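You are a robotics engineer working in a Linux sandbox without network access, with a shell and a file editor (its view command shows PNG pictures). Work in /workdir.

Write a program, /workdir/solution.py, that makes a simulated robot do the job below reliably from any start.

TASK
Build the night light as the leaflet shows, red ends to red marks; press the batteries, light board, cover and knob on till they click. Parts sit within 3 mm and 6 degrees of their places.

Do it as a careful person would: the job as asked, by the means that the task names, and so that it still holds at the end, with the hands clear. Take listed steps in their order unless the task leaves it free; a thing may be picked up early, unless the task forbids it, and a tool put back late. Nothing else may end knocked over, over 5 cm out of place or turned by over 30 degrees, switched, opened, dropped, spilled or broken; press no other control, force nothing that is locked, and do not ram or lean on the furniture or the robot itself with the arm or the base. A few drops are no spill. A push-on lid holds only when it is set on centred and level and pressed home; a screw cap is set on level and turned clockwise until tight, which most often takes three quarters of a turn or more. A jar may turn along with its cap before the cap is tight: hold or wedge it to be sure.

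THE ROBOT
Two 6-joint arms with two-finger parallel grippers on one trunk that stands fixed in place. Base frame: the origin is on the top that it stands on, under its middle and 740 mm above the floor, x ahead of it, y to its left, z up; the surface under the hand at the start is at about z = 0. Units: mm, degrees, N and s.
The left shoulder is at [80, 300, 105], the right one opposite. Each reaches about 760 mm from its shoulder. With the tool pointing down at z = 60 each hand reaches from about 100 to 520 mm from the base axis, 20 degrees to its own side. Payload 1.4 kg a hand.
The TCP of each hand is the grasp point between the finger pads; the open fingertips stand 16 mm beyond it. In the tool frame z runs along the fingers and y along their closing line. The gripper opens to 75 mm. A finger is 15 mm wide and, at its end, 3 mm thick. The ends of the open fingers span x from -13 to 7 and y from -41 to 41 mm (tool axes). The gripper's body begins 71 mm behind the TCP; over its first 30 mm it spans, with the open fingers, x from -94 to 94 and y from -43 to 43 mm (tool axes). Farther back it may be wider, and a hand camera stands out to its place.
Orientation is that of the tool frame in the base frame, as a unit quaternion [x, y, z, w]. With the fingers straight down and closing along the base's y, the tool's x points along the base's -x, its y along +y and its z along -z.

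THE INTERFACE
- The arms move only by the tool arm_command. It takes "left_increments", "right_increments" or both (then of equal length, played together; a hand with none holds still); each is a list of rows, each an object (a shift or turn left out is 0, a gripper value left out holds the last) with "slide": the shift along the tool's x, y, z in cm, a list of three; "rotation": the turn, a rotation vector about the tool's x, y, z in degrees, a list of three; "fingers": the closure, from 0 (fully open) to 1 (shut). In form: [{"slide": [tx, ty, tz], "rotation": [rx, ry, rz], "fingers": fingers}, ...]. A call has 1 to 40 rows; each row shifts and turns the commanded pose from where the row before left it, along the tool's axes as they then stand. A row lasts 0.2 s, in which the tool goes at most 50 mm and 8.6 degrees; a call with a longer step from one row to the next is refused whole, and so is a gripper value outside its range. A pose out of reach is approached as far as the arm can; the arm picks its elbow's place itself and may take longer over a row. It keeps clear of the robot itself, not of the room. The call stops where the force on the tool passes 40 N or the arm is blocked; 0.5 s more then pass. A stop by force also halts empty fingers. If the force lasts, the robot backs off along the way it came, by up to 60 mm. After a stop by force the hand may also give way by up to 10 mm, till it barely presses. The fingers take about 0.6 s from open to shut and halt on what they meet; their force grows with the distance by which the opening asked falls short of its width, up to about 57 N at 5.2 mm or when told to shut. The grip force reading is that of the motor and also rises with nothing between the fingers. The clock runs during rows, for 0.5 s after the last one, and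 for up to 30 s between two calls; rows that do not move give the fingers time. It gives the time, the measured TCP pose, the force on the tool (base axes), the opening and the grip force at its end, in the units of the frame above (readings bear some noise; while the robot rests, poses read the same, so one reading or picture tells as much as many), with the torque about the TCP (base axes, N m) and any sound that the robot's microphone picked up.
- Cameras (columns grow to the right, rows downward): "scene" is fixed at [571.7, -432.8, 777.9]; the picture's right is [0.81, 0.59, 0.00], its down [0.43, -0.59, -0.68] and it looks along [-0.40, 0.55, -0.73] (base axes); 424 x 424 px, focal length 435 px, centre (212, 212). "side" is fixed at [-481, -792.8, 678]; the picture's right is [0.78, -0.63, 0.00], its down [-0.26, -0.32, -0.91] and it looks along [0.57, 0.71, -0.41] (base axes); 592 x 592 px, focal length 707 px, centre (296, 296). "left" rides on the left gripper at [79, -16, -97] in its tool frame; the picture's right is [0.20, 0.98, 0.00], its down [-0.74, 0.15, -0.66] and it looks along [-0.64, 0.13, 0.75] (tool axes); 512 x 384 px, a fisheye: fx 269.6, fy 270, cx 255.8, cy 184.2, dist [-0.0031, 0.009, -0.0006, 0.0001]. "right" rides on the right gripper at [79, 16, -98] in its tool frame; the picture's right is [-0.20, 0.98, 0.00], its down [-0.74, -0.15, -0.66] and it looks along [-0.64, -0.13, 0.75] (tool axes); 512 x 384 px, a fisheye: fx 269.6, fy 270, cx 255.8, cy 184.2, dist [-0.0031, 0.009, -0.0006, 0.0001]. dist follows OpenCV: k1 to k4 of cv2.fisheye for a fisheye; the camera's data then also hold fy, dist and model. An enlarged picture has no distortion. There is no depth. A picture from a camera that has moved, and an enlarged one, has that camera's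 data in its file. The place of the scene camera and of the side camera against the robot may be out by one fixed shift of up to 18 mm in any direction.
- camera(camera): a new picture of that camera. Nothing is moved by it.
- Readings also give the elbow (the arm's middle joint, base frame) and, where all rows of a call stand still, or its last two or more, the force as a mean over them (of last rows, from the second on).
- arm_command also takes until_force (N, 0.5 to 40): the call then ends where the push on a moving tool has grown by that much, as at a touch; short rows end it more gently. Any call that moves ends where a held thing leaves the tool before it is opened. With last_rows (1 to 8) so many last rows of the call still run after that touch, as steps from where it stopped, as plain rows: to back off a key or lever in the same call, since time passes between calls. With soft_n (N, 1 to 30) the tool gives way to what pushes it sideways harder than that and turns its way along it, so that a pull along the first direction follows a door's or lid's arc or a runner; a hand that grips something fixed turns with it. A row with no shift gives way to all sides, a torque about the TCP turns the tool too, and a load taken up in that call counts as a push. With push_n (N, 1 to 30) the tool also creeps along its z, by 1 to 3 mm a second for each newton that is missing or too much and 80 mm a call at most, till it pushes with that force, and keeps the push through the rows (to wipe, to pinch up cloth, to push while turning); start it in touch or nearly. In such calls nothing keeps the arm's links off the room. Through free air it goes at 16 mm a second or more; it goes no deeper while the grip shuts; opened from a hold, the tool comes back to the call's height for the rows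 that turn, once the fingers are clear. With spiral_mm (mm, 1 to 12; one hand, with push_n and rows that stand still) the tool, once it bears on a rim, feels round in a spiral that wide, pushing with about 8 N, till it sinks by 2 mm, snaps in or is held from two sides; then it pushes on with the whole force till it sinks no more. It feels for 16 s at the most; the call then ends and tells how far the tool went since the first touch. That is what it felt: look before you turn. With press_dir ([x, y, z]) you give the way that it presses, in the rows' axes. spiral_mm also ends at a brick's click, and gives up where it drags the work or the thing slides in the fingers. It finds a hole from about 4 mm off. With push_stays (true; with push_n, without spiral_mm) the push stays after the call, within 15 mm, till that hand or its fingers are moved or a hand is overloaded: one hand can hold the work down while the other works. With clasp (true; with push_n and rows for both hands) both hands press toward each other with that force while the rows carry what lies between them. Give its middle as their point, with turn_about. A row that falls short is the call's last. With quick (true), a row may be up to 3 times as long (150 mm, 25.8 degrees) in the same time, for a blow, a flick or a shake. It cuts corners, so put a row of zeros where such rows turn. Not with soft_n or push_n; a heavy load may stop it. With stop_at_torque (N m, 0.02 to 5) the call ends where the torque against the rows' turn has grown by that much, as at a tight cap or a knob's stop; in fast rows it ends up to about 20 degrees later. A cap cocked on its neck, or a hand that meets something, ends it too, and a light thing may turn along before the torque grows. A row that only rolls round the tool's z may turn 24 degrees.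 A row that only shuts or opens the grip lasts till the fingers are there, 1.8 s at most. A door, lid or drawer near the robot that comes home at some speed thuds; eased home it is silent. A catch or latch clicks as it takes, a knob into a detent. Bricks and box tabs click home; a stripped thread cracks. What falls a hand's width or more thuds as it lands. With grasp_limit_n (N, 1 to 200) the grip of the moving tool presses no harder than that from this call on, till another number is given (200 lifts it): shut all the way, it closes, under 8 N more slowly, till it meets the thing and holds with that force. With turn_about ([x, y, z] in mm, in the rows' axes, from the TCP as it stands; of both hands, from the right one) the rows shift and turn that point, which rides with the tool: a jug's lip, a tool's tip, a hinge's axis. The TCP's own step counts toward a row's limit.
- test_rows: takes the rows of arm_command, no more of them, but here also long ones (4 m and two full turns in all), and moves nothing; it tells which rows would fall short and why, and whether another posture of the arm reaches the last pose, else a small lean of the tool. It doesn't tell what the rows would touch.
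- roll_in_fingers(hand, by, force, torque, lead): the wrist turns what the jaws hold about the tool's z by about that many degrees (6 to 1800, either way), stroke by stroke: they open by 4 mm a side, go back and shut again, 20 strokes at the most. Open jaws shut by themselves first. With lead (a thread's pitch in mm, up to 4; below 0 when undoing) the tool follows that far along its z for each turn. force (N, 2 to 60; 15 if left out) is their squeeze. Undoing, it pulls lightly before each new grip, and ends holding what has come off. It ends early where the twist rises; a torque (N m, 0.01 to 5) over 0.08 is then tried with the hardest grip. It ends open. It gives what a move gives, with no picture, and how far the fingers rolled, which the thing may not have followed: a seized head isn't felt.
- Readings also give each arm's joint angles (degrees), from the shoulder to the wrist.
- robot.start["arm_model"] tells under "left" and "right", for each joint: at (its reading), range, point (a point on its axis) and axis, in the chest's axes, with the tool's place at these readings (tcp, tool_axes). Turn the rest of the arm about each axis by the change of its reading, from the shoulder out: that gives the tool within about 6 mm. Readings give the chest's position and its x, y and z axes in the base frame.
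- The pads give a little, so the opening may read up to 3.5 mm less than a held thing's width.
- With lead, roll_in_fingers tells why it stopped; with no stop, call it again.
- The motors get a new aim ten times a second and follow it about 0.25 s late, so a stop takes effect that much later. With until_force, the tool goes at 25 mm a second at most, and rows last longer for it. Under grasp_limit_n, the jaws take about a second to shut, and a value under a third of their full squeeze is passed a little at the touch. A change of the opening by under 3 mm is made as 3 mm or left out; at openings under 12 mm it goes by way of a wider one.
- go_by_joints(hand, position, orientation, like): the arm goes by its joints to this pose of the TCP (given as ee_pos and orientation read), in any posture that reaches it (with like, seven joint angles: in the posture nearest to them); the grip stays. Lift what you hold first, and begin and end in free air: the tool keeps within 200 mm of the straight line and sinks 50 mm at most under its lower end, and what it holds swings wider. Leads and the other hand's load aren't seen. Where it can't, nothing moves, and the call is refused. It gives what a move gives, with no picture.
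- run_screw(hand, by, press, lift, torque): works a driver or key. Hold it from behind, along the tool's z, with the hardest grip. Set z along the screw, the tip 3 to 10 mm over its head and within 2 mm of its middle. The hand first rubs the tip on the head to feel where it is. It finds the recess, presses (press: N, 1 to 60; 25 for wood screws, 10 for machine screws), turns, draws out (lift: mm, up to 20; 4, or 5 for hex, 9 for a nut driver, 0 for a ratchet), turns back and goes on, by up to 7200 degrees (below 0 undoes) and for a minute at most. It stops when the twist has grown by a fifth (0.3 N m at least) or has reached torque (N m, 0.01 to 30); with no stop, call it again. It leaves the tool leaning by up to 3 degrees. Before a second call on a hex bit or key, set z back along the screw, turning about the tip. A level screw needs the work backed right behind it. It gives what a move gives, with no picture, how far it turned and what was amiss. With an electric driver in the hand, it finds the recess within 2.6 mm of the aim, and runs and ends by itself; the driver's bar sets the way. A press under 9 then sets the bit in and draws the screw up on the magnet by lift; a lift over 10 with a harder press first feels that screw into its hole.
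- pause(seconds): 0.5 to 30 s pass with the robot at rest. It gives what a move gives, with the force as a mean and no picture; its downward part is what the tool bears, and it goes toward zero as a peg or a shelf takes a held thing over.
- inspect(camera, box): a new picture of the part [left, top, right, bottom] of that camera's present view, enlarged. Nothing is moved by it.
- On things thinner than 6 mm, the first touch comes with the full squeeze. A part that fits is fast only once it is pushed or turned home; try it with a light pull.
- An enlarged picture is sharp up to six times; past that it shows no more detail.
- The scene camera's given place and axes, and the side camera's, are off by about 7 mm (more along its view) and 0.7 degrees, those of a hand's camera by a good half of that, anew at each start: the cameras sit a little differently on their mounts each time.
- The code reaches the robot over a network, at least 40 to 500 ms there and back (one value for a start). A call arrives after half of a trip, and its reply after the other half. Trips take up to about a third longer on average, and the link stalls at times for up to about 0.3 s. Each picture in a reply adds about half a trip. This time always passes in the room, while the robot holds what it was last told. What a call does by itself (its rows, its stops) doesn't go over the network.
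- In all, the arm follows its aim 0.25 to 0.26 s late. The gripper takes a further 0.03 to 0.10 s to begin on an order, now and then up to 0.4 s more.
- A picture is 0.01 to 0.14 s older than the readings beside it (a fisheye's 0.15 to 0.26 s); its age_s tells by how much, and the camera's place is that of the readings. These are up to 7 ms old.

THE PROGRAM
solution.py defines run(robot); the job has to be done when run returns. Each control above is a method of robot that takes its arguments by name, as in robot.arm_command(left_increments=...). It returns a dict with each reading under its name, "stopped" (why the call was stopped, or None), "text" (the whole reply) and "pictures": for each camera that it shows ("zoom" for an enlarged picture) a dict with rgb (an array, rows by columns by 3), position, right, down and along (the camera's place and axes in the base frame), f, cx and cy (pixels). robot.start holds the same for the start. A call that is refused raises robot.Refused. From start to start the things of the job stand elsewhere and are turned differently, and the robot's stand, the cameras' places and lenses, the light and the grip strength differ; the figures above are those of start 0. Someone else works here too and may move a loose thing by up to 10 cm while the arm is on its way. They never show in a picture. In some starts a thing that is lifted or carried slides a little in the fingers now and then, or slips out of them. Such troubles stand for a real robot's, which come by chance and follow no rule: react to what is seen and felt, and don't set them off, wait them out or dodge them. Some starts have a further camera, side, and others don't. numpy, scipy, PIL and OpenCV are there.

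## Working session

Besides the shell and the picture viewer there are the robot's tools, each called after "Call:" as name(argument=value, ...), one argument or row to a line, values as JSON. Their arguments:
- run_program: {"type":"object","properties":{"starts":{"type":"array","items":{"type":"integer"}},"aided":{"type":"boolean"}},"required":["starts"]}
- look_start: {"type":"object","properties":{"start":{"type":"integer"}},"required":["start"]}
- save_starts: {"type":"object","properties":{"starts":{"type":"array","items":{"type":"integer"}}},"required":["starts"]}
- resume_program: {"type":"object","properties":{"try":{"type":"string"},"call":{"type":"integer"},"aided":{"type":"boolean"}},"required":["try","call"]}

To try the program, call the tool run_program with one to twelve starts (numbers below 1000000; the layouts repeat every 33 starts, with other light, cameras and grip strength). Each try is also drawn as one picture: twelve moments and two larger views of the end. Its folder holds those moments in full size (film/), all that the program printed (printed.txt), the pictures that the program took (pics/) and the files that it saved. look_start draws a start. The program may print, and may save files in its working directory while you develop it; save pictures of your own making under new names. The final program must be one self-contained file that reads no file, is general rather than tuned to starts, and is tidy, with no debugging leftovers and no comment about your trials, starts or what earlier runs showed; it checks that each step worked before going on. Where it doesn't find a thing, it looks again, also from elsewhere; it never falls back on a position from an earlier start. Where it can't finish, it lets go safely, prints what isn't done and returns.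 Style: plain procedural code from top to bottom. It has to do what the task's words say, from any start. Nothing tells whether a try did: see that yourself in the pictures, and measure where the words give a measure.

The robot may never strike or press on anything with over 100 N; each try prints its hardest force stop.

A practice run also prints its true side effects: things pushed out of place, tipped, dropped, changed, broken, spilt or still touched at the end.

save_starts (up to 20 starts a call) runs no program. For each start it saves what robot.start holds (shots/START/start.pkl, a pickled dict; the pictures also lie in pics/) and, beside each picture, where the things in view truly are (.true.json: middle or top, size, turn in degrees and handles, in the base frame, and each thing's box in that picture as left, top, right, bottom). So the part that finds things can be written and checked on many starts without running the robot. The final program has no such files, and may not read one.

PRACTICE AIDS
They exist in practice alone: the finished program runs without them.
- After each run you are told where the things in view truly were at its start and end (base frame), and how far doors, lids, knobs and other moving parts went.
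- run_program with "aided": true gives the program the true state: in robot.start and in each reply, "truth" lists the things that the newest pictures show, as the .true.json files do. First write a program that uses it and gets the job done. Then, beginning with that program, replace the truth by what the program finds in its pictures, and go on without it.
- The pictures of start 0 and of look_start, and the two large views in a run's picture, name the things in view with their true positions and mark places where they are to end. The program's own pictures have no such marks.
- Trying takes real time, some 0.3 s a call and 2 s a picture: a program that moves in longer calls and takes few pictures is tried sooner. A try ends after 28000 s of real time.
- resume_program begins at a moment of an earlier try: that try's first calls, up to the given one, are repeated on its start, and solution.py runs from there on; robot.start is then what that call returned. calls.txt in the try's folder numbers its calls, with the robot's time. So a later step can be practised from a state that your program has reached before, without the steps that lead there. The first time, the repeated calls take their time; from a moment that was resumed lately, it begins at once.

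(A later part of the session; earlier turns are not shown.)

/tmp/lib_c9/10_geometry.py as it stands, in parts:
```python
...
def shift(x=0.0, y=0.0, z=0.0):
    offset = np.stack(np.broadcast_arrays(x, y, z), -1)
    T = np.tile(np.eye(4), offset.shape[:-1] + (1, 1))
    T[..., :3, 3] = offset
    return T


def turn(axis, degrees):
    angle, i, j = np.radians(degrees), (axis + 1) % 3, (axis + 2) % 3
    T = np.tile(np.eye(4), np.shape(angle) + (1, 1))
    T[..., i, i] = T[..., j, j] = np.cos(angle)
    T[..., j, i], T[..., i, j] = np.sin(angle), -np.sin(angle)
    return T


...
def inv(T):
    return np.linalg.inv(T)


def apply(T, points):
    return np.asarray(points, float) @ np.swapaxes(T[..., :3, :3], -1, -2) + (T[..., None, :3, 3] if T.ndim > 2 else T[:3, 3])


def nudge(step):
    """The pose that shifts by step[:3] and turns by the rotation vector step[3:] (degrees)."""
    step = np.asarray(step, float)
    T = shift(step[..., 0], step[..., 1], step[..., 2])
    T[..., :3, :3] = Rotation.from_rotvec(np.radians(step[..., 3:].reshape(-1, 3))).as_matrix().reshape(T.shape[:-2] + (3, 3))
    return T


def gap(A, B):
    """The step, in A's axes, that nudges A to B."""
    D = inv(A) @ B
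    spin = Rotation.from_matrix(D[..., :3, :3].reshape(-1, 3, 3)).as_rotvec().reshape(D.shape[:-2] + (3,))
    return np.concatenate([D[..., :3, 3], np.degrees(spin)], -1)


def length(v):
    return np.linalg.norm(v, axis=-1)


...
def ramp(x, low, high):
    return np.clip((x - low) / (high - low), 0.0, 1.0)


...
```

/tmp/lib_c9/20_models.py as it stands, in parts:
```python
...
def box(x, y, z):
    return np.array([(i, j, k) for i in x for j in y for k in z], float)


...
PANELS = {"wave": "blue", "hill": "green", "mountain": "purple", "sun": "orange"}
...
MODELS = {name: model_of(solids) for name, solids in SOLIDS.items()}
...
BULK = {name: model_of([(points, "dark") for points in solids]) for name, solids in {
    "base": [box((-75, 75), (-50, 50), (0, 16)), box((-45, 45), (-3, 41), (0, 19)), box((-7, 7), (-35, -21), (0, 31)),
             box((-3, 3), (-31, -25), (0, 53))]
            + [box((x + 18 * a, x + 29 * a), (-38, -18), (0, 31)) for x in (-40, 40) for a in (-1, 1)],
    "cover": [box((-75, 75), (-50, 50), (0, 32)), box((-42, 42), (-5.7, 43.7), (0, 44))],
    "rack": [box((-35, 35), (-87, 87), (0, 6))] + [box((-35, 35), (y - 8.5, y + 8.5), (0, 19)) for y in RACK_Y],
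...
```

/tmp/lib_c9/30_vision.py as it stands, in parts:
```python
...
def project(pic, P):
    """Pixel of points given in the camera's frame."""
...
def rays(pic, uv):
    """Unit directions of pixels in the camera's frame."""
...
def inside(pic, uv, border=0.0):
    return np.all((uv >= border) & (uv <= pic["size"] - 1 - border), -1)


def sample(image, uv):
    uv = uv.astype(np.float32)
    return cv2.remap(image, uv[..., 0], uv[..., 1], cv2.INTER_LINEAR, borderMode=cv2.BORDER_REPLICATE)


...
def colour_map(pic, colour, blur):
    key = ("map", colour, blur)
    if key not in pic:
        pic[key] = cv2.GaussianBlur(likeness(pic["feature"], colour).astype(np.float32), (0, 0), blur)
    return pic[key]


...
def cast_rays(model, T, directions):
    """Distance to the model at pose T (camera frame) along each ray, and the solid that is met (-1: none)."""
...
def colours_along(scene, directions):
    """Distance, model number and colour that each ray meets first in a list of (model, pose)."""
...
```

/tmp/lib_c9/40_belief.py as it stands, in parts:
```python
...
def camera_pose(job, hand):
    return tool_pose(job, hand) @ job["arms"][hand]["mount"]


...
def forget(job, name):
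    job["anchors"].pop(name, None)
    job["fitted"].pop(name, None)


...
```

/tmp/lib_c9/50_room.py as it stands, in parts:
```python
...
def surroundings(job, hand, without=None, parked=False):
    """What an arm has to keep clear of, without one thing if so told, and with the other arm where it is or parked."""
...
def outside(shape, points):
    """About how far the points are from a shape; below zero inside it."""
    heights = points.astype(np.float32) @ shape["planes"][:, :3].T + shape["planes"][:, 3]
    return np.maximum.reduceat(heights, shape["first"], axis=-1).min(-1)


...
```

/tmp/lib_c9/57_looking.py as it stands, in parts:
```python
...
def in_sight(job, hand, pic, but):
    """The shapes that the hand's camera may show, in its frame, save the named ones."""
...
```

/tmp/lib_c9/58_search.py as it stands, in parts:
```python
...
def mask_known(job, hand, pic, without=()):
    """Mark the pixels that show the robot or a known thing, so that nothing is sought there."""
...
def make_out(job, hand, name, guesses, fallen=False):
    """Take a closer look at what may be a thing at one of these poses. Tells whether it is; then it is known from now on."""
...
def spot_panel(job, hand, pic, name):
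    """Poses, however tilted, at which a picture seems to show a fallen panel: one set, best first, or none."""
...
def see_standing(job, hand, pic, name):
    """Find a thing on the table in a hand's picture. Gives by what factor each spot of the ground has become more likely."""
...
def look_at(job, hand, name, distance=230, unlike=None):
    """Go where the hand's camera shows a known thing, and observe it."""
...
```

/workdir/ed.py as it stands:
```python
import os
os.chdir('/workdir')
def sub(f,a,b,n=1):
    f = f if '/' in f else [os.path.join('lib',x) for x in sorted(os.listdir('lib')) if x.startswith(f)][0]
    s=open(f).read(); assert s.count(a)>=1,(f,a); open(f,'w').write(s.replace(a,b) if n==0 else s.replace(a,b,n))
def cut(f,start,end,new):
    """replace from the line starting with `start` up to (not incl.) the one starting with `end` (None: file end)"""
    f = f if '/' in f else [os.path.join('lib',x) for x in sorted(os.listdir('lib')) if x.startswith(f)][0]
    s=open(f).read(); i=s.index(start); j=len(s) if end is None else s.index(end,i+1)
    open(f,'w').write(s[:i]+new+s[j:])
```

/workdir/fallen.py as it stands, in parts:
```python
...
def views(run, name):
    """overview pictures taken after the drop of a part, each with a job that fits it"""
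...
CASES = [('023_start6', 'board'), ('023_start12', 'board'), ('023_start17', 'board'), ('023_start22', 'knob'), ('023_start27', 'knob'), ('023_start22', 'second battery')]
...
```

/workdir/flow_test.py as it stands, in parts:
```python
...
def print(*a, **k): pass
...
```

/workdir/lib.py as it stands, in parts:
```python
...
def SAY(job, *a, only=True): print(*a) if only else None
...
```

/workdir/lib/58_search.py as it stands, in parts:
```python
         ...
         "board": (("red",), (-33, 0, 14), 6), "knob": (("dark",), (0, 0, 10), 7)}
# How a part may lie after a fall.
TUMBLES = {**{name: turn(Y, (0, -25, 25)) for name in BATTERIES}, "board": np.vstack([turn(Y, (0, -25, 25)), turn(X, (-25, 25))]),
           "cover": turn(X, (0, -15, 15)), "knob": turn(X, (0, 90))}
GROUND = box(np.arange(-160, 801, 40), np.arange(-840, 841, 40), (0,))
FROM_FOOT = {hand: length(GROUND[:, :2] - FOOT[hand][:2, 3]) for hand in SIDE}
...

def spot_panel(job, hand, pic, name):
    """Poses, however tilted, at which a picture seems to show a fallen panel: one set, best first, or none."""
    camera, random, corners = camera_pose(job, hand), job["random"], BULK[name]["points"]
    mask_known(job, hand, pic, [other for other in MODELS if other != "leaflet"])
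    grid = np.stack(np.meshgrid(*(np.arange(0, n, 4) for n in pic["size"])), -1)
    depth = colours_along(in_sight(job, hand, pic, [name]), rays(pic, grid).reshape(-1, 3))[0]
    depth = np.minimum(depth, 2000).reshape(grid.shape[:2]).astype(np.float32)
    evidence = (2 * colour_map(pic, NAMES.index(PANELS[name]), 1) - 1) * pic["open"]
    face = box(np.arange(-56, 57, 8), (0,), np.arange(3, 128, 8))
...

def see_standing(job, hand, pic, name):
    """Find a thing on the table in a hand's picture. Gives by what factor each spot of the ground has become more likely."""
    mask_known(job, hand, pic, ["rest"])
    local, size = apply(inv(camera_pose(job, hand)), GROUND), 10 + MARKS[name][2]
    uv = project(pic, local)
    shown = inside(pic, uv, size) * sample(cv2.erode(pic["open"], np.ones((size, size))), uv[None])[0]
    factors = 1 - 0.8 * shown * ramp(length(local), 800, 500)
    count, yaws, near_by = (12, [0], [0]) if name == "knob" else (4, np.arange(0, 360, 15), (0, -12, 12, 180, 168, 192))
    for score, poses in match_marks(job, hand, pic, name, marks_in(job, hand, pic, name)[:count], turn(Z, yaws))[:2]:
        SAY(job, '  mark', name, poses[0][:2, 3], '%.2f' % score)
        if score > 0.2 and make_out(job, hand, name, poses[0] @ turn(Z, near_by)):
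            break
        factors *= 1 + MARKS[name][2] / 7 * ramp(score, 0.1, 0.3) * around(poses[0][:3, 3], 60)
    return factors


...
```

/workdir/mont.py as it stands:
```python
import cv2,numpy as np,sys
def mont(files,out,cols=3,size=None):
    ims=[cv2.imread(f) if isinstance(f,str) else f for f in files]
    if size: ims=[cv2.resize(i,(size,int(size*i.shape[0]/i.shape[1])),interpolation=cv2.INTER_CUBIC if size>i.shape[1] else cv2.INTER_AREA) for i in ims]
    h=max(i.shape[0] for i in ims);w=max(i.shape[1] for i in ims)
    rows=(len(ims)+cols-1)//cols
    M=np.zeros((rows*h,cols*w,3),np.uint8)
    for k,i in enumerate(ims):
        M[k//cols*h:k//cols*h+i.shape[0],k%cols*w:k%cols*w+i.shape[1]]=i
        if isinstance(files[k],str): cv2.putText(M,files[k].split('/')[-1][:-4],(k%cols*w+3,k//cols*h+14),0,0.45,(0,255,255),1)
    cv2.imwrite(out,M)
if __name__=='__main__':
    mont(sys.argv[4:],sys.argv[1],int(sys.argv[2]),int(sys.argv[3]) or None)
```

Call:
run_program(
  starts=[2,56,62,0],
  aided=true,
)

```text
start 2: the program ran to its end; ended at 297 s after 141 calls; force stops 0; side effects: none; picture: runs/024_start2/film.png
truly, at the start (base frame, mm): lamp base middle [181.0, 212.0, 27.0], turned -97.0 degrees; wave panel middle [119.0, 11.0, 31.0], turned -81.0 degrees; hill panel middle [164.0, 18.0, 43.0], turned -81.0 degrees; mountain panel middle [210.0, 25.0, 56.0], turned -81.0 degrees; sun panel middle [254.0, 31.0, 70.0], turned -81.0 degrees; battery middle [113.0, 442.0, 7.0], turned 166.0 degrees; battery middle [95.0, 543.0, 7.0], turned -24.0 degrees; light board middle [480.0, 538.0, 8.0], turned -28.0 degrees; slotted cover middle [351.0, 318.0, 22.0], turned -83.0 degrees; dimmer knob middle [270.0, 755.0,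 9.0], turned 109.0 degrees; leaflet middle [585.0, 206.0, 133.0], turned -91.0 degrees; panel rack middle [187.0, 21.0, 10.0], turned -81.0 degrees; battery rest middle [260.0, 630.0, 7.0], turned 0.0 degrees
truly, at the end (base frame, mm): lamp base middle [181.0, 212.0, 27.0], turned -96.0 degrees; wave panel middle [119.0, 11.0, 31.0], turned -81.0 degrees; hill panel middle [164.0, 18.0, 43.0], turned -81.0 degrees; mountain panel middle [210.0, 25.0, 56.0], turned -81.0 degrees; sun panel middle [254.0, 31.0, 70.0], turned -81.0 degrees; battery middle [158.0, 255.0, 27.0], turned -96.0 degrees; battery middle [149.0, 175.0, 27.0], turned -95.0 degrees; light board middle [480.0, 538.0, 8.0], turned -28.0 degrees; slotted cover middle [351.0, 318.0, 22.0], turned -83.0 degrees; dimmer knob middle [270.0, 755.0, 9.0], turned 109.0 degrees; panel rack middle [187.0, 21.0, 10.0], turned -81.0 degrees; leaflet middle [585.0, 206.0, 133.0], turned -91.0 degrees; battery rest middle [260.0, 630.0, 7.0], turned 0.0 degrees
fitted first battery; fitted second battery; calls 141 cpu 54

start 56: the program ran to its end; ended at 259 s after 129 calls; force stops 0; side effects: none; picture: runs/024_start56/film.png
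truly, at the start (base frame, mm): lamp base middle [207.0, -154.0, 27.0], turned -10.0 degrees; wave panel middle [309.0, -391.0, 31.0], turned -63.0 degrees; hill panel middle [350.0, -370.0, 43.0], turned -63.0 degrees; mountain panel middle [391.0, -349.0, 56.0], turned -63.0 degrees; sun panel middle [434.0, -327.0, 70.0], turned -63.0 degrees; battery middle [364.0, 337.0, 7.0], turned 123.0 degrees; battery middle [223.0, 109.0, 7.0], turned -19.0 degrees; light board middle [61.0, 113.0, 8.0], turned -139.0 degrees; slotted cover middle [206.0, 5.0, 22.0], turned -169.0 degrees; dimmer knob middle [418.0, -37.0, 9.0], turned -102.0 degrees; panel rack middle [371.0, -359.0, 10.0], turned -63.0 degrees; battery rest middle [260.0, 230.0, 7.0], turned 0.0 degrees; leaflet middle [598.0, -96.0, 133.0], turned -92.0 degrees
truly, at the end (base frame, mm): lamp base middle [207.0, -154.0, 27.0], turned -10.0 degrees; wave panel middle [309.0, -391.0, 31.0], turned -63.0 degrees; hill panel middle [350.0, -370.0, 43.0], turned -63.0 degrees; mountain panel middle [391.0, -349.0, 56.0], turned -63.0 degrees; sun panel middle [434.0, -327.0, 70.0], turned -63.0 degrees; battery middle [242.0, -189.0, 27.0], turned -10.0 degrees; battery middle [163.0, -175.0, 27.0], turned -10.0 degrees; light board middle [61.0, 113.0, 8.0], turned -139.0 degrees; slotted cover middle [206.0, 5.0, 22.0], turned -169.0 degrees; dimmer knob middle [418.0, -37.0, 9.0], turned -102.0 degrees; battery rest middle [260.0, 230.0, 7.0], turned 0.0 degrees; panel rack middle [371.0, -359.0, 10.0], turned -63.0 degrees
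fitted first battery; fitted second battery; calls 129 cpu 31

start 62: the program ran to its end; ended at 278 s after 143 calls; force stops 1, the hardest at 52 N; side effects: none; picture: runs/024_start62/film.png
truly, at the start (base frame, mm): lamp base middle [315.0, -88.0, 27.0], turned -54.0 degrees; wave panel middle [425.0, -327.0, 31.0], turned -47.0 degrees; hill panel middle [458.0, -295.0, 43.0], turned -47.0 degrees; mountain panel middle [492.0, -264.0, 56.0], turned -47.0 degrees; sun panel middle [524.0, -233.0, 70.0], turned -47.0 degrees; battery middle [-94.0, 119.0, 7.0], turned -177.0 degrees; battery middle [60.0, -131.0, 7.0], turned 48.0 degrees; light board middle [102.0, -73.0, 8.0], turned 134.0 degrees; slotted cover middle [217.0, -225.0, 22.0], turned 150.0 degrees; dimmer knob middle [215.0, -1.0, 9.0], turned -54.0 degrees; panel rack middle [475.0, -279.0, 10.0], turned -47.0 degrees; leaflet middle [548.0, 123.0, 133.0], turned -51.0 degrees; battery rest middle [21.0, 134.0, 7.0], turned 45.0 degrees
truly, at the end (base frame, mm): lamp base middle [315.0, -89.0, 27.0], turned -54.0 degrees; wave panel middle [425.0, -327.0, 31.0], turned -47.0 degrees; hill panel middle [458.0, -295.0, 43.0], turned -47.0 degrees; mountain panel middle [492.0, -264.0, 56.0], turned -47.0 degrees; sun panel middle [524.0, -233.0, 70.0], turned -47.0 degrees; battery middle [316.0, -137.0, 27.0], turned -55.0 degrees; battery middle [269.0, -73.0, 27.0], turned -53.0 degrees; light board middle [102.0, -73.0, 8.0], turned 134.0 degrees; slotted cover middle [217.0, -225.0, 22.0], turned 150.0 degrees; dimmer knob middle [215.0, -1.0, 9.0], turned -54.0 degrees; panel rack middle [475.0, -279.0, 10.0], turned -47.0 degrees; battery rest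 middle [21.0, 134.0, 7.0], turned 45.0 degrees; leaflet middle [548.0, 123.0, 133.0], turned -51.0 degrees
fitted first battery; fitted second battery; calls 143 cpu 37

start 0: the program ran to its end; ended at 302 s after 141 calls; force stops 0; side effects: none; picture: runs/024_start0/film.png
truly, at the start (base frame, mm): lamp base middle [151.0, 56.0, 27.0], turned -4.0 degrees; wave panel middle [187.0, -81.0, 31.0], turned -106.0 degrees; hill panel middle [231.0, -93.0, 43.0], turned -106.0 degrees; mountain panel middle [275.0, -106.0, 56.0], turned -106.0 degrees; sun panel middle [318.0, -118.0, 70.0], turned -106.0 degrees; battery middle [368.0, 323.0, 7.0], turned -68.0 degrees; battery middle [228.0, 531.0, 7.0], turned -123.0 degrees; light board middle [171.0, 288.0, 8.0], turned 144.0 degrees; slotted cover middle [390.0, 78.0, 22.0], turned -78.0 degrees; dimmer knob middle [297.0, 187.0, 9.0], turned -89.0 degrees; battery rest middle [260.0, 430.0, 7.0], turned 0.0 degrees; panel rack middle [253.0, -99.0, 10.0], turned -106.0 degrees; leaflet middle [591.0, 16.0, 133.0], turned -87.0 degrees
truly, at the end (base frame, mm): lamp base middle [151.0, 56.0, 27.0], turned -4.0 degrees; wave panel middle [187.0, -81.0, 31.0], turned -106.0 degrees; hill panel middle [231.0, -93.0, 43.0], turned -106.0 degrees; mountain panel middle [275.0, -106.0, 56.0], turned -106.0 degrees; sun panel middle [318.0, -118.0, 70.0], turned -106.0 degrees; battery middle [110.0, 30.0, 27.0], turned -3.0 degrees; battery middle [189.0, 25.0, 27.0], turned -4.0 degrees; light board middle [171.0, 288.0, 8.0], turned 144.0 degrees; slotted cover middle [390.0, 78.0, 22.0], turned -78.0 degrees; dimmer knob middle [297.0, 187.0, 9.0], turned -89.0 degrees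; battery rest middle [260.0, 430.0, 7.0], turned 0.0 degrees; panel rack middle [253.0, -99.0, 10.0], turned -106.0 degrees
fitted first battery; Trying again: the second battery is not where it was
fitted second battery; calls 141 cpu 47
```

```bash
cd /workdir && for s in 2 56 62 0; do echo "-- $s"; grep -E -A7 "PRESS LEFT|STOPPED" runs/024_start$s/said.txt | grep -E "LEFT|battery|pressed|STOPPED|unsettled" | cut -c1-200; done
```

```text
-- 2
[93 205s] PRESS LEFT OUT
[98 211s]   #31 observe first battery share 0.93 n 62 odd 0 moved [-0.4 -0.2 -0.4 -0.   0.1  0.2]
[103 221s]   pressed 11 True
[106 226s]   #32 observe first battery share 0.85 n 96 odd 4 moved [-0.3 -0.3 -1.2  1.  -1.3  0.6]
[106 226s] ===== second battery left score 131 True out [0. 0. 1.] pitch 10
[108 234s]   #33 observe second battery share 0.93 n 117 odd 3 moved [ 1.8  0.8  1.1  0.  -0.7 -1.8]
[111 240s] closed second battery 12.9 [-0.1  0.4 -0.9 -0.3  0.1 -0.5]
[113 242s]   #34 held second battery share 0.80 n 76 odd -1 moved [-0.6  0.   0.3  0.2 -0.1  0.2]
[125 266s] PRESS LEFT OUT
[130 272s]   #38 observe second battery share 0.98 n 97 odd 0 moved [-0.4 -0.6 -0.1 -0.   0.6  0.1]
[137 287s]   pressed 21 True
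[140 291s]   #39 observe second battery share 0.93 n 101 odd 4 moved [-0.5 -0.7 -1.5 -0.3  1.2  0.9]
-- 56
[65 126s] PRESS LEFT OUT
[70 133s]   #26 observe first battery share 0.93 n 62 odd 1 moved [ 0.   0.6  0.4  0.1 -1.1 -0. ]
[76 144s]   pressed 11 True
[79 149s]   #27 observe first battery share 0.80 n 99 odd 2 moved [ 0.  -0.2  0.2  0.3 -1.7 -0.1]
[79 149s] ===== second battery left score 105 True out [0. 0. 1.] pitch 15
[82 162s]   #28 observe second battery share 1.00 n 39 odd 8 moved [ 3.5  6.3 -5.3 -2.5 -0.6 -5.1]
[84 168s]   #29 observe second battery share 0.99 n 95 odd 13 moved [ 4.7  4.3  0.2 -1.1  5.  -4.4]
[86 170s]   #30 observe second battery share 0.93 n 143 odd 3 moved [ 0.2 -0.1  1.4 -2.1 -0.1 -0.5]
[108 216s] PRESS LEFT OUT
[113 222s]   #37 observe second battery share 0.91 n 84 odd 2 moved [ 1.1  1.1  1.7 -0.1  2.  -0.1]
[119 232s]     unsettled [ 0.8  0.7  1.1  0.3 -0.1  0. ]
[125 245s]   pressed 26 True
[128 250s]   #38 observe second battery share 0.87 n 103 odd 6 moved [ 1.5  0.9 -0.7 -1.3 -1.3 -0.1]
-- 62
[79 155s] PRESS LEFT OUT
[84 161s]   #23 observe first battery share 1.00 n 65 odd 0 moved [ 0.1  0.   0.8 -0.   0.6 -0.2]
[90 170s]     unsettled [-0.3 -0.4  0.8  0.2  0.1 -0. ]
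[95 179s]   STOPPED stopped in row 7 (right hand): the force on the tool passed its limit at 52 N (the readings are from after the stop); the commanded pose is now the measured one 5.5
[95 179s]   pressed 21 True
[98 184s]   #24 observe first battery share 0.90 n 91 odd 2 moved [-0.8 -1.1 -0.2 -0.2  0.3  0.8]
[98 184s] ===== second battery left score 134 True out [0. 0. 1.] pitch 15
[101 195s]   #25 observe second battery share 0.82 n 69 odd 0 moved [ 0.6  1.8 -1.1  0.2 -0.2 -0.2]
[104 205s]   #26 observe second battery share 0.97 n 106 odd 2 moved [-0.2  1.7  3.1  0.3  0.7  0.1]
[106 208s] closed second battery 12.9 [ 0.2 -1.3 -0.  -0.  -0.1  0. ]
[108 211s]   #27 held second battery share 0.83 n 77 odd -1 moved [-0.1  0.1  1.2 -0.3  0.2  0.1]
[124 244s] PRESS LEFT OUT
[129 250s]   #33 observe second battery share 0.84 n 57 odd 0 moved [-0.1 -0.4  0.3  0.   0.2 -0.1]
[135 258s]     unsettled [-1.7 -0.1 -1.5  0.1 -0.2  0.1]
[139 266s]   pressed 16 True
[142 271s]   #34 observe second battery share 0.92 n 94 odd 2 moved [-0.1 -0.4 -0.5 -0.4  1.2 -1. ]
-- 0
[78 169s] PRESS LEFT OUT
[83 176s]   #28 observe first battery share 0.94 n 49 odd 1 moved [-0.   1.6 -1.1  0.  -3.1 -0.1]
[89 187s]     unsettled [-0.4 -0.   0.6 -0.1 -0.1  0.1]
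[95 200s]   pressed 26 True
[98 205s]   #29 observe first battery share 0.84 n 92 odd 3 moved [-0.2  0.7 -0.4  0.9  0.4  0.6]
[98 205s] ===== second battery left score 145 True out [0. 0. 1.] pitch 0
[100 211s]   #30 UNSEEN second battery share 0.00 n 0 odd -1 moved [ 0.  0.  0.  0. -0.  0.]
[100 211s] SETBACK the second battery is not where it was
[125 266s] PRESS LEFT OUT
[130 273s]   #38 observe second battery share 0.89 n 94 odd 0 moved [ 0.6 -0.1  1.8  0.  -1.  -0. ]
[137 288s]   pressed 16 True
[140 293s]   #39 observe second battery share 0.81 n 99 odd 3 moved [ 0.7  0.3  0.5  0.3 -1.7 -0.6]
```

```bash
cd /workdir && cat calls.py; python3 calls.py 024_start62 right 84 98
```

```text
import pickle,sys,numpy as np
np.set_printoptions(precision=1, suppress=True, linewidth=200)
d=pickle.load(open('runs/%s/log.pkl'%sys.argv[1],'rb'))
h=sys.argv[2]
for i in range(int(sys.argv[3]),int(sys.argv[4])+1):
    n,kw,r,t=d['log'][i]
    if h+'_ee_pos' in r and n=='arm_command':
        print(i,'%.1f'%r['time_s'],np.array(r[h+'_ee_pos']),'F',np.array(r.get(h+'_mean force',r[h+'_force'])),'op',r[h+'_opening'],r[h+'_gripper_force'],r.get('heard'),r['stopped'])
    else: print(i,n)
84 inspect
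85 163.8 [263.  -63.6  68.1] F [-0.2  0.2  0.8] op 5.5 0.0 None None
86 164.9 [263.7 -62.8  66.5] F [ 0.  -0.1  0.9] op 5.5 0.1 None None
87 166.1 [263.7 -62.8  66.5] F [-0.3  0.1  0.3] op 5.5 0.0 None None
88 167.3 [263.7 -62.9  66.4] F [-0.1 -0.2  0.7] op 5.5 0.0 None None
89 168.5 [263.7 -62.9  66.4] F [-0.5  0.3  0.3] op 5.5 0.0 None None
90 169.6 [263.6 -62.9  66.4] F [-0.2  0.1  0.2] op 5.5 0.0 None None
91 171.6 [262.8 -62.3  59.8] F [ 0.3 -0.1  1.2] op 5.5 0.2 None None
92 173.6 [262.3 -62.1  56.9] F [0.  0.3 5.8] op 5.5 1.0 None None
93 175.5 [262.  -63.   54.3] F [0.3 0.9 9. ] op 5.9 1.5 None None
94 177.5 [260.8 -63.   53.4] F [ 0.5  0.5 14.7] op 5.5 1.4 None None
95 179.4 [265.9 -66.1  53.7] F [ 0.8 -0.2 18.5] op 5.5 0.0 snap stopped in row 7 (right hand): the force on the tool passed its limit at 52 N (the readings are from after the stop); the commanded pose is now the measured one
96 180.9 [263.4 -64.3  53.5] F [-0.4 -2.6  0. ] op 5.5 0.1 None None
97 183.7 [263.  -63.1  92.3] F [-0.3 -0.  -1.2] op 5.5 0.1 None None
98 inspect
```

```bash
cd /workdir && ls runs | tr '\n' ' '; echo; grep -l "DROPPED" runs/*/said.txt | while read f; do echo "$f $(grep DROPPED $f | awk '{printf "%s ", $4}')"; done; cat lib/10_geometry.py | head -75
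```

```text
003_start0 004_start4 005_start4 006_start4 007_start0 007_start1 007_start3 008_start1 008_start10 009_start7 010_start7 011_start1 011_start7 012_start0 012_start1 012_start2 013_start0 013_start1 013_start2 014_start1 014_start15 014_start2 014_start31 015_start34 015_start35 015_start48 016_start33 016_start36 016_start37 016_start38 016_start39 016_start40 016_start41 016_start42 016_start43 016_start44 016_start45 016_start46 017_start0 017_start1 017_start10 017_start3 017_start4 017_start6 017_start7 017_start8 018_start47 018_start49 018_start50 018_start51 018_start52 018_start53 018_start54 018_start55 018_start56 018_start57 018_start58 018_start62 019_start57 020_start50 021_start0 022_start0 023_start0 023_start12 023_start17 023_start22 023_start27 023_start3 023_start6 023_start9 024_start0 024_start2 024_start56 024_start62 
runs/017_start0/said.txt wave hill mountain sun 
runs/017_start1/said.txt wave hill mountain sun 
runs/017_start10/said.txt wave hill mountain sun 
runs/017_start3/said.txt wave hill mountain sun 
runs/017_start4/said.txt wave 
runs/017_start6/said.txt wave 
runs/017_start7/said.txt wave hill 
runs/017_start8/said.txt wave 
runs/023_start0/said.txt first 
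runs/023_start12/said.txt first second board 
runs/023_start17/said.txt first second board 
runs/023_start22/said.txt first second board cover knob 
runs/023_start27/said.txt first second board cover knob 
runs/023_start3/said.txt first second board cover knob 
runs/023_start6/said.txt first second board 
runs/023_start9/said.txt first second board cover knob 
"""Builds the night light: two batteries, light board, cover, knob and four panels go onto the lamp base.

All lengths are in mm. A pose is a 4 x 4 matrix; most functions also take stacks of poses.
"""
import cv2
import numpy as np
from scipy.spatial import ConvexHull
from scipy.spatial.transform import Rotation

X, Y, Z = range(3)
UP = np.array([0.0, 0.0, 1.0])


# ---------------------------------------------------------------- poses

def shift(x=0.0, y=0.0, z=0.0):
    offset = np.stack(np.broadcast_arrays(x, y, z), -1)
    T = np.tile(np.eye(4), offset.shape[:-1] + (1, 1))
    T[..., :3, 3] = offset
    return T


def turn(axis, degrees):
    angle, i, j = np.radians(degrees), (axis + 1) % 3, (axis + 2) % 3
    T = np.tile(np.eye(4), np.shape(angle) + (1, 1))
    T[..., i, i] = T[..., j, j] = np.cos(angle)
    T[..., j, i], T[..., i, j] = np.sin(angle), -np.sin(angle)
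    return T


def pose(axes, position):
    T = shift(*position)
    T[:3, :3] = axes
    return T


def inv(T):
    return np.linalg.inv(T)


def apply(T, points):
    return np.asarray(points, float) @ np.swapaxes(T[..., :3, :3], -1, -2) + (T[..., None, :3, 3] if T.ndim > 2 else T[:3, 3])


def nudge(step):
    """The pose that shifts by step[:3] and turns by the rotation vector step[3:] (degrees)."""
    step = np.asarray(step, float)
    T = shift(step[..., 0], step[..., 1], step[..., 2])
    T[..., :3, :3] = Rotation.from_rotvec(np.radians(step[..., 3:].reshape(-1, 3))).as_matrix().reshape(T.shape[:-2] + (3, 3))
    return T


def gap(A, B):
    """The step, in A's axes, that nudges A to B."""
    D = inv(A) @ B
    spin = Rotation.from_matrix(D[..., :3, :3].reshape(-1, 3, 3)).as_rotvec().reshape(D.shape[:-2] + (3,))
    return np.concatenate([D[..., :3, 3], np.degrees(spin)], -1)


def length(v):
    return np.linalg.norm(v, axis=-1)


def spread(mm, degrees):
    """Covariance of a pose."""
    return np.diag(np.r_[np.broadcast_to(mm, 3), np.broadcast_to(degrees, 3)] ** 2.0)


def ramp(x, low, high):
    return np.clip((x - low) / (high - low), 0.0, 1.0)


# ---------------------------------------------------------------- the arms

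SIDE = {"left": 1.0, "right": -1.0}
```

```bash
cd /workdir && python3 - <<'EOF'
from ed import *
cut('58', 'def spot_panel(', 'def see_standing(', '''def skin_of(name):
    """Points spread evenly over a part's surface, the ways that they face, and their colours."""
    model, found = MODELS[name], []
    low, high = model["points"].min(0), model["points"].max(0)
    counts = np.maximum((high - low) / np.sqrt((high - low) @ np.roll(high - low, 1) / 200), 1).round().astype(int)
    for way in np.vstack([np.eye(3), -np.eye(3)]):
        eye = (low + high) / 2 + 2000 * way
        lines = box(*(np.linspace(a, b, 2 * n + 1)[1::2] for a, b, n in zip(low, high, np.where(way, 1, counts)))) - eye
        lines /= length(lines)[:, None]
        distance, solid = cast_rays(model, shift(*-eye), lines)
        found += [(eye + d * line, way, model["colour"][k]) for d, line, k in zip(distance, lines, solid) if k >= 0]
    return map(np.array, zip(*found))


def spot_fallen(job, hand, pic, name):
    """Poses, however tilted and on top of whatever, at which a part explains what the known things do not; best first."""
    camera, random, corners = camera_pose(job, hand), job["random"], BULK[name]["points"]
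    mask_known(job, hand, pic, [other for other in MODELS if other != "leaflet"])
    grid = np.stack(np.meshgrid(*(np.arange(0, n, 2) for n in pic["size"])), -1)
    depth, _, known = (v.reshape(grid.shape[:2]) for v in colours_along(in_sight(job, hand, pic, [name]), rays(pic, grid).reshape(-1, 3)))
    depth = np.minimum(depth, 2000).astype(np.float32)
    explained = np.max([colour_map(pic, c, 1)[::2, ::2] * cv2.dilate(np.float32(known == c), np.ones((5, 5))) for c in np.unique(known)], 0)
    points, ways, colours = skin_of(name)
    kinds, kind = np.unique(colours, return_inverse=True)
    evidence = np.array([(colour_map(pic, c, 1)[::2, ::2] - explained) * pic["open"][::2, ::2] for c in kinds])

    def scores(poses):
        P = apply(inv(camera) @ poses, points)
        uv, far, lowest = project(pic, P), length(P), apply(poses, corners)[..., 2].min(1)
        facing = np.maximum(-np.sum(P * (ways @ np.swapaxes(poses[:, :3, :3], 1, 2) @ camera[:3, :3]), -1), 0) / far
        shown = inside(pic, uv, 2) & (sample(depth, uv / 2) > far - 6)
        agreement = sample(np.vstack(evidence), uv / 2 + np.outer(kind, (0, len(grid))))
        return np.mean(shown * agreement * facing * (300 / far) ** 2, 1) * ramp(lowest, -25, -3) * ramp(lowest, 300, 0)

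    weights, count = np.maximum([cv2.blur(layer, (3, 3)) for layer in evidence], 0).astype(float) ** 3, 4000
    if weights.sum() < 4:
        return []
    layers, rows, columns = np.unravel_index(random.choice(weights.size, count, p=weights.ravel() / weights.sum()), weights.shape)
    held = points[np.argmax((kind == layers[:, None]) + random.random((count, len(points))), 1)]
    tilts = random.uniform(0, 1, count) * random.choice((0, 40, 100), count)
    poses = turn(Z, random.uniform(-180, 180, count)) @ turn(X, tilts) @ turn(Z, random.uniform(-180, 180, count))
    poses = poses @ turn(X, 90 * (name in PANELS)) @ shift(*-held.T)
    heights = random.choice((0, 0, 6, 19, 42), count) - apply(poses, corners)[..., 2].min(1)
    lines = rays(pic, grid[rows, columns]) @ camera[:3, :3].T
    poses = shift(*(camera[:3, 3] + lines * ((heights - camera[2, 3]) / np.minimum(lines[:, 2], -0.05))[:, None]).T) @ poses
    first, middle, found = scores(poses), shift(*points.mean(0)), []
    for _ in range(6):
        best = poses[np.argsort(-first)[:4]]
        first[length(gap(best[0] @ middle, poses @ middle)) < 45] = -1
        for n in range(12):
            steps = nudge(random.normal(0, 1, (150, 6)) * np.repeat((7, 9), 3) * 0.8 ** n)
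            best = np.vstack([best[:1], best[random.integers(len(best), size=150)] @ middle @ steps @ inv(middle)])
            best = best[np.argsort(-scores(best))[:8]]
        found.append((scores(best)[0], best[0]))
    SAY(job, '  fallen', name, [(round(float(s), 3), T[:3, 3].round()) for s, T in found])
    return [T for score, T in sorted(found, key=lambda match: -match[0]) if score > 0.01]


def see_fallen(job, hand, pic, name):
    """Find a fallen part in a hand's picture, and make sure of its pose from elsewhere."""
    guesses = spot_fallen(job, hand, pic, name)
    if guesses and make_out(job, hand, name, guesses, True):
        if not any(look_at(job, hand, name, 230, camera_pose(job, hand)[:3, 3]) for _ in range(2)):
            forget(job, name)


''')
cut('58', '# How a part may lie after', 'GROUND =', '')
EOF
cat > t.py <<'EOF'
from fallen import *
import lib
said = []
lib.SAY = lambda job, *a, **k: said.append(a)
for run, name in CASES:
    print(run, name)
    for n, (job, hand, pic, t) in enumerate(views(run, name)):
        P = apply(inv(camera_pose(job, hand)), t['centre'])
        if n > 9: continue
        inview = inside(pic, project(pic, P), 20) and length(P) < 450
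        t0 = time.time(); del said[:]; g = spot_fallen(job, hand, pic, name)
        mid = (MODELS[name]['points'].min(0) + MODELS[name]['points'].max(0)) / 2
        print('  ', n, 'far %.0f' % length(P), 'in' if inview else 'OUT', sorted([s for s, _ in said[0][2]])[::-1][:3] if said else '', [((apply(T, mid) - t['centre']).round(), int(np.degrees(np.arccos(T[2, 2]))), int(np.degrees(np.arctan2(T[1, 0], T[0, 0])) - t['yaw'] + 180) % 360 - 180) for T in g[:2]], '%.1fs' % (time.time() - t0), flush=True)
    print('   truth', {k: v for k, v in t.items() if k in ('centre', 'size', 'yaw', 'foot_top_z', 'tilt')})
EOF
time python3 t.py 2>&1 | sed 's/array//g; s/np.float64//g' | cut -c1-170
```

```text
023_start6 board
   0 far 306 in [0.09, 0.089, 0.088] [(([ 13.,  -1., -17.]), 7, -1), (([-16.,  13.,  20.]), 76, -1)] 1.4s
   1 far 310 in [0.154, 0.15, 0.149] [(([  5.,  -2., -11.]), 23, 9), (([-16.,  18.,  14.]), 67, -104)] 1.2s
   2 far 282 in [0.117, 0.116, 0.116] [(([ 3., -5., -9.]), 28, 10), (([-12.,  23.,  15.]), 47, -111)] 1.3s
   3 far 302 in [0.177, 0.177, 0.176] [(([-21.,   9.,  14.]), 90, -101), (([-23.,  10.,  16.]), 85, -91)] 1.3s
   4 far 346 in [0.072, 0.072, 0.071] [(([-1., 15.,  5.]), 45, -33), (([-0., 13.,  3.]), 45, -32)] 1.3s
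   5 far 310 in [0.18, 0.18, 0.179] [(([ 1.,  4., -6.]), 79, -4), (([ 1.,  4., -5.]), 80, -3)] 1.2s
   6 far 338 in [0.098, 0.089, 0.089] [(([ -0.,   5., -14.]), 12, 0), (([  0.,   5., -12.]), 34, 0)] 1.3s
   7 far 257 in [0.222, 0.215, 0.213] [(([ 1.,  9., -8.]), 9, 2), (([-0.,  9., -9.]), 19, 2)] 1.3s
   8 far 288 in [0.264, 0.263, 0.262] [(([ 3., 10., -5.]), 24, -3), (([ 3., 10., -6.]), 26, -2)] 1.4s
   9 far 276 in [0.184, 0.184, 0.168] [(([ 4.,  9., -8.]), 14, 2), (([  4.,   9., -10.]), 13, 2)] 1.3s
   truth {'centre': [293.0, 78.0, 28.0], 'size': [80.0, 36.0, 15.0], 'yaw': 179.0, 'tilt': 0, 'foot_top_z': [20.0, 35.0]}
023_start12 board
   0 far 276 in  [] 0.5s
   1 far 326 in [0.001, 0.001, 0.001] [] 1.4s
   2 far 298 in [0.001, 0.001, 0.001] [] 1.4s
   3 far 312 in  [] 0.5s
   4 far 272 OUT [0.009, 0.008, 0.008] [] 1.2s
   5 far 248 in [0.077, 0.077, 0.074] [(([-45., -16.,  15.]), 92, 62), (([-45., -17.,  20.]), 89, -119)] 1.2s
   6 far 284 in [0.027, 0.027, 0.026] [(([-27.,  -2.,  28.]), 109, -104), (([-24.,   3.,  12.]), 109, 62)] 1.4s
   7 far 259 in [0.001, 0.001, 0.001] [] 1.3s
   8 far 309 in  [] 0.6s
   9 far 355 in [0.002, 0.001, 0.001] [] 1.3s
   truth {'centre': [301.0, -217.0, 30.0], 'size': [80.0, 36.0, 15.0], 'yaw': -5.0, 'tilt': 108, 'foot_top_z': [0.0, 61.0]}
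023_start17 board
   0 far 321 in [0.078, 0.078, 0.077] [(([ -1., -13.,  11.]), 45, 75), (([ -2., -15.,  11.]), 46, 74)] 1.2s
   1 far 306 in [0.068, 0.067, 0.065] [(([12.,  1., -5.]), 42, 4), (([12.,  2., -5.]), 42, 6)] 1.3s
   2 far 288 in [0.055, 0.055, 0.054] [(([-3., -8., 12.]), 46, 46), (([-0., -6.,  9.]), 45, 44)] 1.2s
   3 far 296 in [0.053, 0.053, 0.05] [(([-5., -7., 18.]), 51, 136), (([13., -2., -6.]), 44, 0)] 1.0s
   4 far 358 in [0.051, 0.051, 0.051] [(([-0., -7.,  5.]), 45, -151), (([-4., -8.,  9.]), 45, 34)] 1.2s
   5 far 289 in [0.08, 0.075, 0.074] [(([ 15.,  11., -18.]), 9, 1), (([ -0., -22.,  21.]), 63, 109)] 0.9s
   6 far 359 in [0.053, 0.053, 0.053] [(([ -3., -15.,  12.]), 45, 69), (([ -3., -15.,  11.]), 45, 67)] 1.2s
   7 far 352 in [0.065, 0.065, 0.065] [(([-3., -5.,  7.]), 43, -142), (([-5., -6.,  9.]), 43, 39)] 1.2s
   8 far 346 in [0.064, 0.061, 0.06] [(([20., -1., -8.]), 25, 5), (([ 8., -2., -4.]), 41, 6)] 1.2s
   9 far 287 in [0.165, 0.162, 0.161] [(([ 20.,  -2., -14.]), 5, 2), (([16., -3., -7.]), 24, 0)] 1.2s
   truth {'centre': [367.0, -182.0, 25.0], 'size': [80.0, 36.0, 15.0], 'yaw': -77.0, 'tilt': 0, 'foot_top_z': [17.0, 32.0]}
023_start22 knob
   0 far 279 in [0.108, 0.108, 0.105] [(([ 2.,  0., -2.]), 83, -180), (([ 3.,  0., -2.]), 84, -180)] 1.1s
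   1 far 273 in [0.281, 0.28, 0.28] [(([ 4., -2.,  0.]), 83, 77), (([ 4., -2.,  1.]), 63, -145)] 1.1s
   2 far 351 in [0.065, 0.064, 0.063] [(([-107.,  131.,   36.]), 104, 171), (([-114.,  125.,   15.]), 103, 18)] 1.1s
   3 far 275 in [0.271, 0.27, 0.266] [(([ 3., -1.,  0.]), 92, 172), (([ 3., -1., -0.]), 95, 170)] 0.9s
   4 far 221 in [0.478, 0.477, 0.464] [(([ 1., -3.,  7.]), 58, -162), (([ 2., -3.,  6.]), 54, -170)] 0.9s
   truth {'centre': [160.0, -89.0, 11.0], 'size': [22.0, 22.0, 17.0], 'yaw': 126.0, 'tilt': 90, 'foot_top_z': [-2.0, 24.0]}
023_start27 knob
   0 far 296 in [0.094, 0.094, 0.093] [(([ 15.,  23., -43.]), 11, -75), (([ 11.,  17., -34.]), 73, -37)] 1.3s
   1 far 271 in [0.233, 0.23, 0.214] [(([ 4., -4., -4.]), 68, -133), (([ 3., -4., -3.]), 61, 62)] 1.3s
   2 far 266 in [0.199, 0.197, 0.197] [(([  5.,  -6., -13.]), 74, -56), (([  5.,  -7., -13.]), 79, 129)] 1.4s
   3 far 229 in [0.28, 0.277, 0.275] [(([39., 21., 25.]), 68, -175), (([44., 17., 13.]), 64, -173)] 1.3s
   4 far 285 in [0.126, 0.126, 0.125] [(([ 29.,  15., -39.]), 17, 66), (([ 28.,  15., -38.]), 61, -169)] 1.4s
   5 far 309 in [0.093, 0.092, 0.091] [(([ 29.,  14., -41.]), 19, 85), (([ 28.,  14., -41.]), 22, 65)] 1.3s
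   6 far 297 in [0.111, 0.111, 0.11] [(([ 17.,  31., -43.]), 12, 5), (([ 17.,  31., -43.]), 11, 100)] 1.2s
   7 far 286 in [0.118, 0.117, 0.117] [(([  3.,  39., -43.]), 7, 11), (([  4.,  40., -44.]), 7, 14)] 1.3s
   8 far 297 in [0.099, 0.098, 0.098] [(([ 24.,  37., -43.]), 12, 95), (([ 25.,  37., -43.]), 9, -82)] 1.4s
   9 far 324 in [0.106, 0.105, 0.105] [(([  58., -214.,  -40.]), 54, 86), (([  57., -214.,  -38.]), 54, 27)] 1.3s
   truth {'centre': [271.0, -55.0, 51.0], 'size': [22.0, 22.0, 17.0], 'yaw': 28.0, 'tilt': 0, 'foot_top_z': [42.0, 59.0]}
023_start22 second battery
   0 far 313 in [0.094, 0.092, 0.092] [(([ 27.,  97., -21.]), 122, 117), (([ 26.,  97., -23.]), 37, 120)] 1.1s
   truth {'centre': [357.0, -182.0, 27.0], 'size': [50.0, 14.0, 14.0], 'yaw': 169.0, 'tilt': 27, 'foot_top_z': [18.0, 37.0]}
real	0m58.718s
user	1m17.159s
sys	0m4.067s
```

```bash
cd /workdir && python3 - <<'EOF'
from ed import *
sub('58', '''    points, ways, colours = skin_of(name)
''', '''    room, (points, ways, colours) = surroundings(job, hand), skin_of(name)
    room["planes"][room["planes"][:, Z] < -0.9, 3] -= 1000
''')
sub('58', '''        uv, far, lowest = project(pic, P), length(P), apply(poses, corners)[..., 2].min(1)
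''', '''        uv, far, ends = project(pic, P), length(P), apply(poses, corners)
        afloat = np.minimum(ends[..., 2], outside(room, ends)).min(1)
        at_rest = ramp(afloat, -22, -2) * ramp(afloat, 80, 3) * np.abs(poses[:, 2, :3]).max(1)
''')
sub('58', ''' * (300 / far) ** 2, 1) * ramp(lowest, -25, -3) * ramp(lowest, 300, 0)''', ''' * (300 / far) ** 2, 1) * at_rest''')
EOF
time python3 t.py 2>&1 | sed 's/array//g; s/np.float64//g' | cut -c1-170
```

```text
023_start6 board
   0 far 306 in [0.078, 0.077, 0.077] [(([-34.,  15.,  30.]), 67, -50), (([-34.,  16.,  30.]), 67, -50)] 1.6s
   1 far 310 in [0.146, 0.145, 0.145] [(([ 3., -0., -5.]), 4, 0), (([ 3., -0., -5.]), 4, 2)] 1.3s
   2 far 282 in [0.104, 0.09, 0.09] [(([ 1., -6., -6.]), 16, 8), (([-16.,  36.,  28.]), 48, -102)] 1.4s
   3 far 302 in [0.164, 0.158, 0.155] [(([ 3.,  5., -2.]), 5, 0), (([-2., 10.,  9.]), 97, -176)] 1.4s
   4 far 346 in [0.061, 0.059, 0.059] [(([ 3., -3., -6.]), 21, 11), (([-1.,  5.,  3.]), 23, 9)] 1.4s
   5 far 310 in [0.174, 0.174, 0.173] [(([ 0., 11.,  8.]), 85, -180), (([ 0., 11.,  7.]), 85, -180)] 1.4s
   6 far 338 in [0.095, 0.073, 0.073] [(([ 1.,  7., -3.]), 5, 0), (([1., 8., 7.]), 64, 2)] 1.5s
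   7 far 257 in [0.23, 0.183, 0.153] [(([ 1.,  8., -3.]), 4, 2), (([3., 7., 2.]), 3, -178)] 1.4s
   8 far 288 in [0.267, 0.264, 0.262] [(([2., 8., 1.]), 7, 0), (([2., 7., 3.]), 7, -1)] 1.4s
   9 far 276 in [0.184, 0.18, 0.129] [(([ 3.,  8., -3.]), 5, 0), (([3., 9., 5.]), 10, 0)] 1.6s
   truth {'centre': [293.0, 78.0, 28.0], 'size': [80.0, 36.0, 15.0], 'yaw': 179.0, 'tilt': 0, 'foot_top_z': [20.0, 35.0]}
023_start12 board
   0 far 276 in  [] 0.5s
   1 far 326 in [0.001, 0.001, 0.001] [] 1.6s
   2 far 298 in [0.001, 0.001, 0.001] [] 1.6s
   3 far 312 in  [] 0.6s
   4 far 272 OUT [0.006, 0.005, 0.005] [] 1.4s
   5 far 248 in [0.079, 0.079, 0.078] [(([-43., -12.,  36.]), 89, 54), (([-43., -13.,  34.]), 89, -126)] 1.4s
   6 far 284 in [0.027, 0.027, 0.027] [(([-27.,  -4.,  34.]), 108, -106), (([-30.,  -9.,  35.]), 101, -104)] 1.4s
   7 far 259 in [0.0, 0.0, 0.0] [] 1.5s
   8 far 309 in  [] 0.5s
   9 far 355 in [0.001, 0.001, 0.001] [] 1.4s
   truth {'centre': [301.0, -217.0, 30.0], 'size': [80.0, 36.0, 15.0], 'yaw': -5.0, 'tilt': 108, 'foot_top_z': [0.0, 61.0]}
023_start17 board
   0 far 321 in [0.062, 0.061, 0.054] [(([15.,  1.,  0.]), 16, 11), (([17.,  2., -2.]), 18, 13)] 1.3s
   1 far 306 in [0.051, 0.05, 0.05] [(([-4., -2., 12.]), 56, 1), (([-4., -2., 13.]), 56, 2)] 1.5s
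   2 far 288 in [0.034, 0.033, 0.03] [(([-18.,  -9.,  28.]), 44, 119), (([ 22.,   4., -17.]), 24, 2)] 1.5s
   3 far 296 in [0.037, 0.035, 0.032] [(([-2., -6., 13.]), 55, 0), (([ 22.,   2., -17.]), 25, 0)] 1.2s
   4 far 358 in [0.038, 0.038, 0.038] [(([-28.,  -0.,  33.]), 47, 103), (([-28.,  -0.,  33.]), 47, 103)] 1.6s
   5 far 289 in [0.071, 0.054, 0.048] [(([ -7., -33.,  36.]), 63, -62), (([ -9., -23.,  34.]), 63, -27)] 1.3s
   6 far 359 in [0.046, 0.045, 0.041] [(([16.,  1., -2.]), 20, 10), (([11., -3.,  3.]), 17, 6)] 1.4s
   7 far 352 in [0.057, 0.057, 0.057] [(([11., -1.,  4.]), 18, 6), (([15., -1.,  1.]), 14, 4)] 1.5s
   8 far 346 in [0.055, 0.055, 0.049] [(([16.,  0., -2.]), 20, 10), (([ 7., -4.,  6.]), 19, -2)] 1.5s
   9 far 287 in [0.153, 0.153, 0.152] [(([10., -3., -0.]), 6, 4), (([ 1., -3., 12.]), 80, -180)] 1.5s
   truth {'centre': [367.0, -182.0, 25.0], 'size': [80.0, 36.0, 15.0], 'yaw': -77.0, 'tilt': 0, 'foot_top_z': [17.0, 32.0]}
023_start22 knob
   0 far 279 in [0.107, 0.104, 0.103] [(([ 3., -0., -1.]), 85, 177), (([ 3., -1.,  1.]), 84, -3)] 1.5s
   1 far 273 in [0.275, 0.274, 0.259] [(([ 3., -3.,  3.]), 85, 81), (([ 4., -2., -0.]), 85, 78)] 1.7s
   2 far 351 in [0.056, 0.056, 0.056] [(([-126.,  127.,    5.]), 76, -142), (([-125.,  126.,    5.]), 76, -145)] 1.8s
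   3 far 275 in [0.251, 0.248, 0.248] [(([ 2., -2.,  3.]), 87, 167), (([ 3., -1.,  0.]), 9, -115)] 1.3s
   4 far 221 in [0.456, 0.455, 0.455] [(([ 4., -0.,  2.]), 8, 69), (([4., 0., 1.]), 6, 66)] 1.5s
   truth {'centre': [160.0, -89.0, 11.0], 'size': [22.0, 22.0, 17.0], 'yaw': 126.0, 'tilt': 90, 'foot_top_z': [-2.0, 24.0]}
023_start27 knob
   0 far 296 in [0.093, 0.093, 0.093] [(([ 14.,  23., -43.]), 4, -1), (([ 14.,  23., -43.]), 3, 101)] 1.5s
   1 far 271 in [0.259, 0.259, 0.242] [(([-2., -4.,  4.]), 82, -136), (([-2., -4.,  4.]), 79, -125)] 1.8s
   2 far 266 in [0.21, 0.21, 0.21] [(([-1., -3.,  4.]), 89, -71), (([-2., -2.,  4.]), 88, -71)] 1.8s
   3 far 229 in [0.278, 0.277, 0.277] [(([ 1., -4., -2.]), 7, 170), (([ 1., -4., -2.]), 4, -26)] 1.9s
   4 far 285 in [0.124, 0.124, 0.124] [(([ 31.,  17., -42.]), 4, -117), (([ 32.,  18., -43.]), 5, -26)] 1.7s
   5 far 309 in [0.091, 0.091, 0.091] [(([ 28.,  15., -40.]), 89, 57), (([ 29.,  15., -42.]), 5, 162)] 1.9s
   6 far 297 in [0.11, 0.11, 0.11] [(([ 17.,  31., -44.]), 4, -177), (([ 17.,  31., -43.]), 4, -170)] 1.8s
   7 far 286 in [0.117, 0.117, 0.116] [(([  3.,  38., -42.]), 3, -77), (([  4.,  39., -44.]), 1, 15)] 1.6s
   8 far 297 in [0.098, 0.098, 0.098] [(([ 25.,  37., -43.]), 6, 89), (([ 25.,  37., -43.]), 4, -92)] 1.6s
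   9 far 324 in [0.086, 0.086, 0.086] [(([ 23.,  38., -43.]), 2, -176), (([ 22.,  37., -42.]), 5, 5)] 1.8s
   truth {'centre': [271.0, -55.0, 51.0], 'size': [22.0, 22.0, 17.0], 'yaw': 28.0, 'tilt': 0, 'foot_top_z': [42.0, 59.0]}
023_start22 second battery
   0 far 313 in [0.085, 0.084, 0.084] [(([ 26.,  96., -22.]), 16, 121), (([ 25.,  96., -20.]), 74, 118)] 1.7s
   truth {'centre': [357.0, -182.0, 27.0], 'size': [50.0, 14.0, 14.0], 'yaw': 169.0, 'tilt': 27, 'foot_top_z': [18.0, 37.0]}
real	1m11.729s
user	1m29.018s
sys	0m5.480s
```

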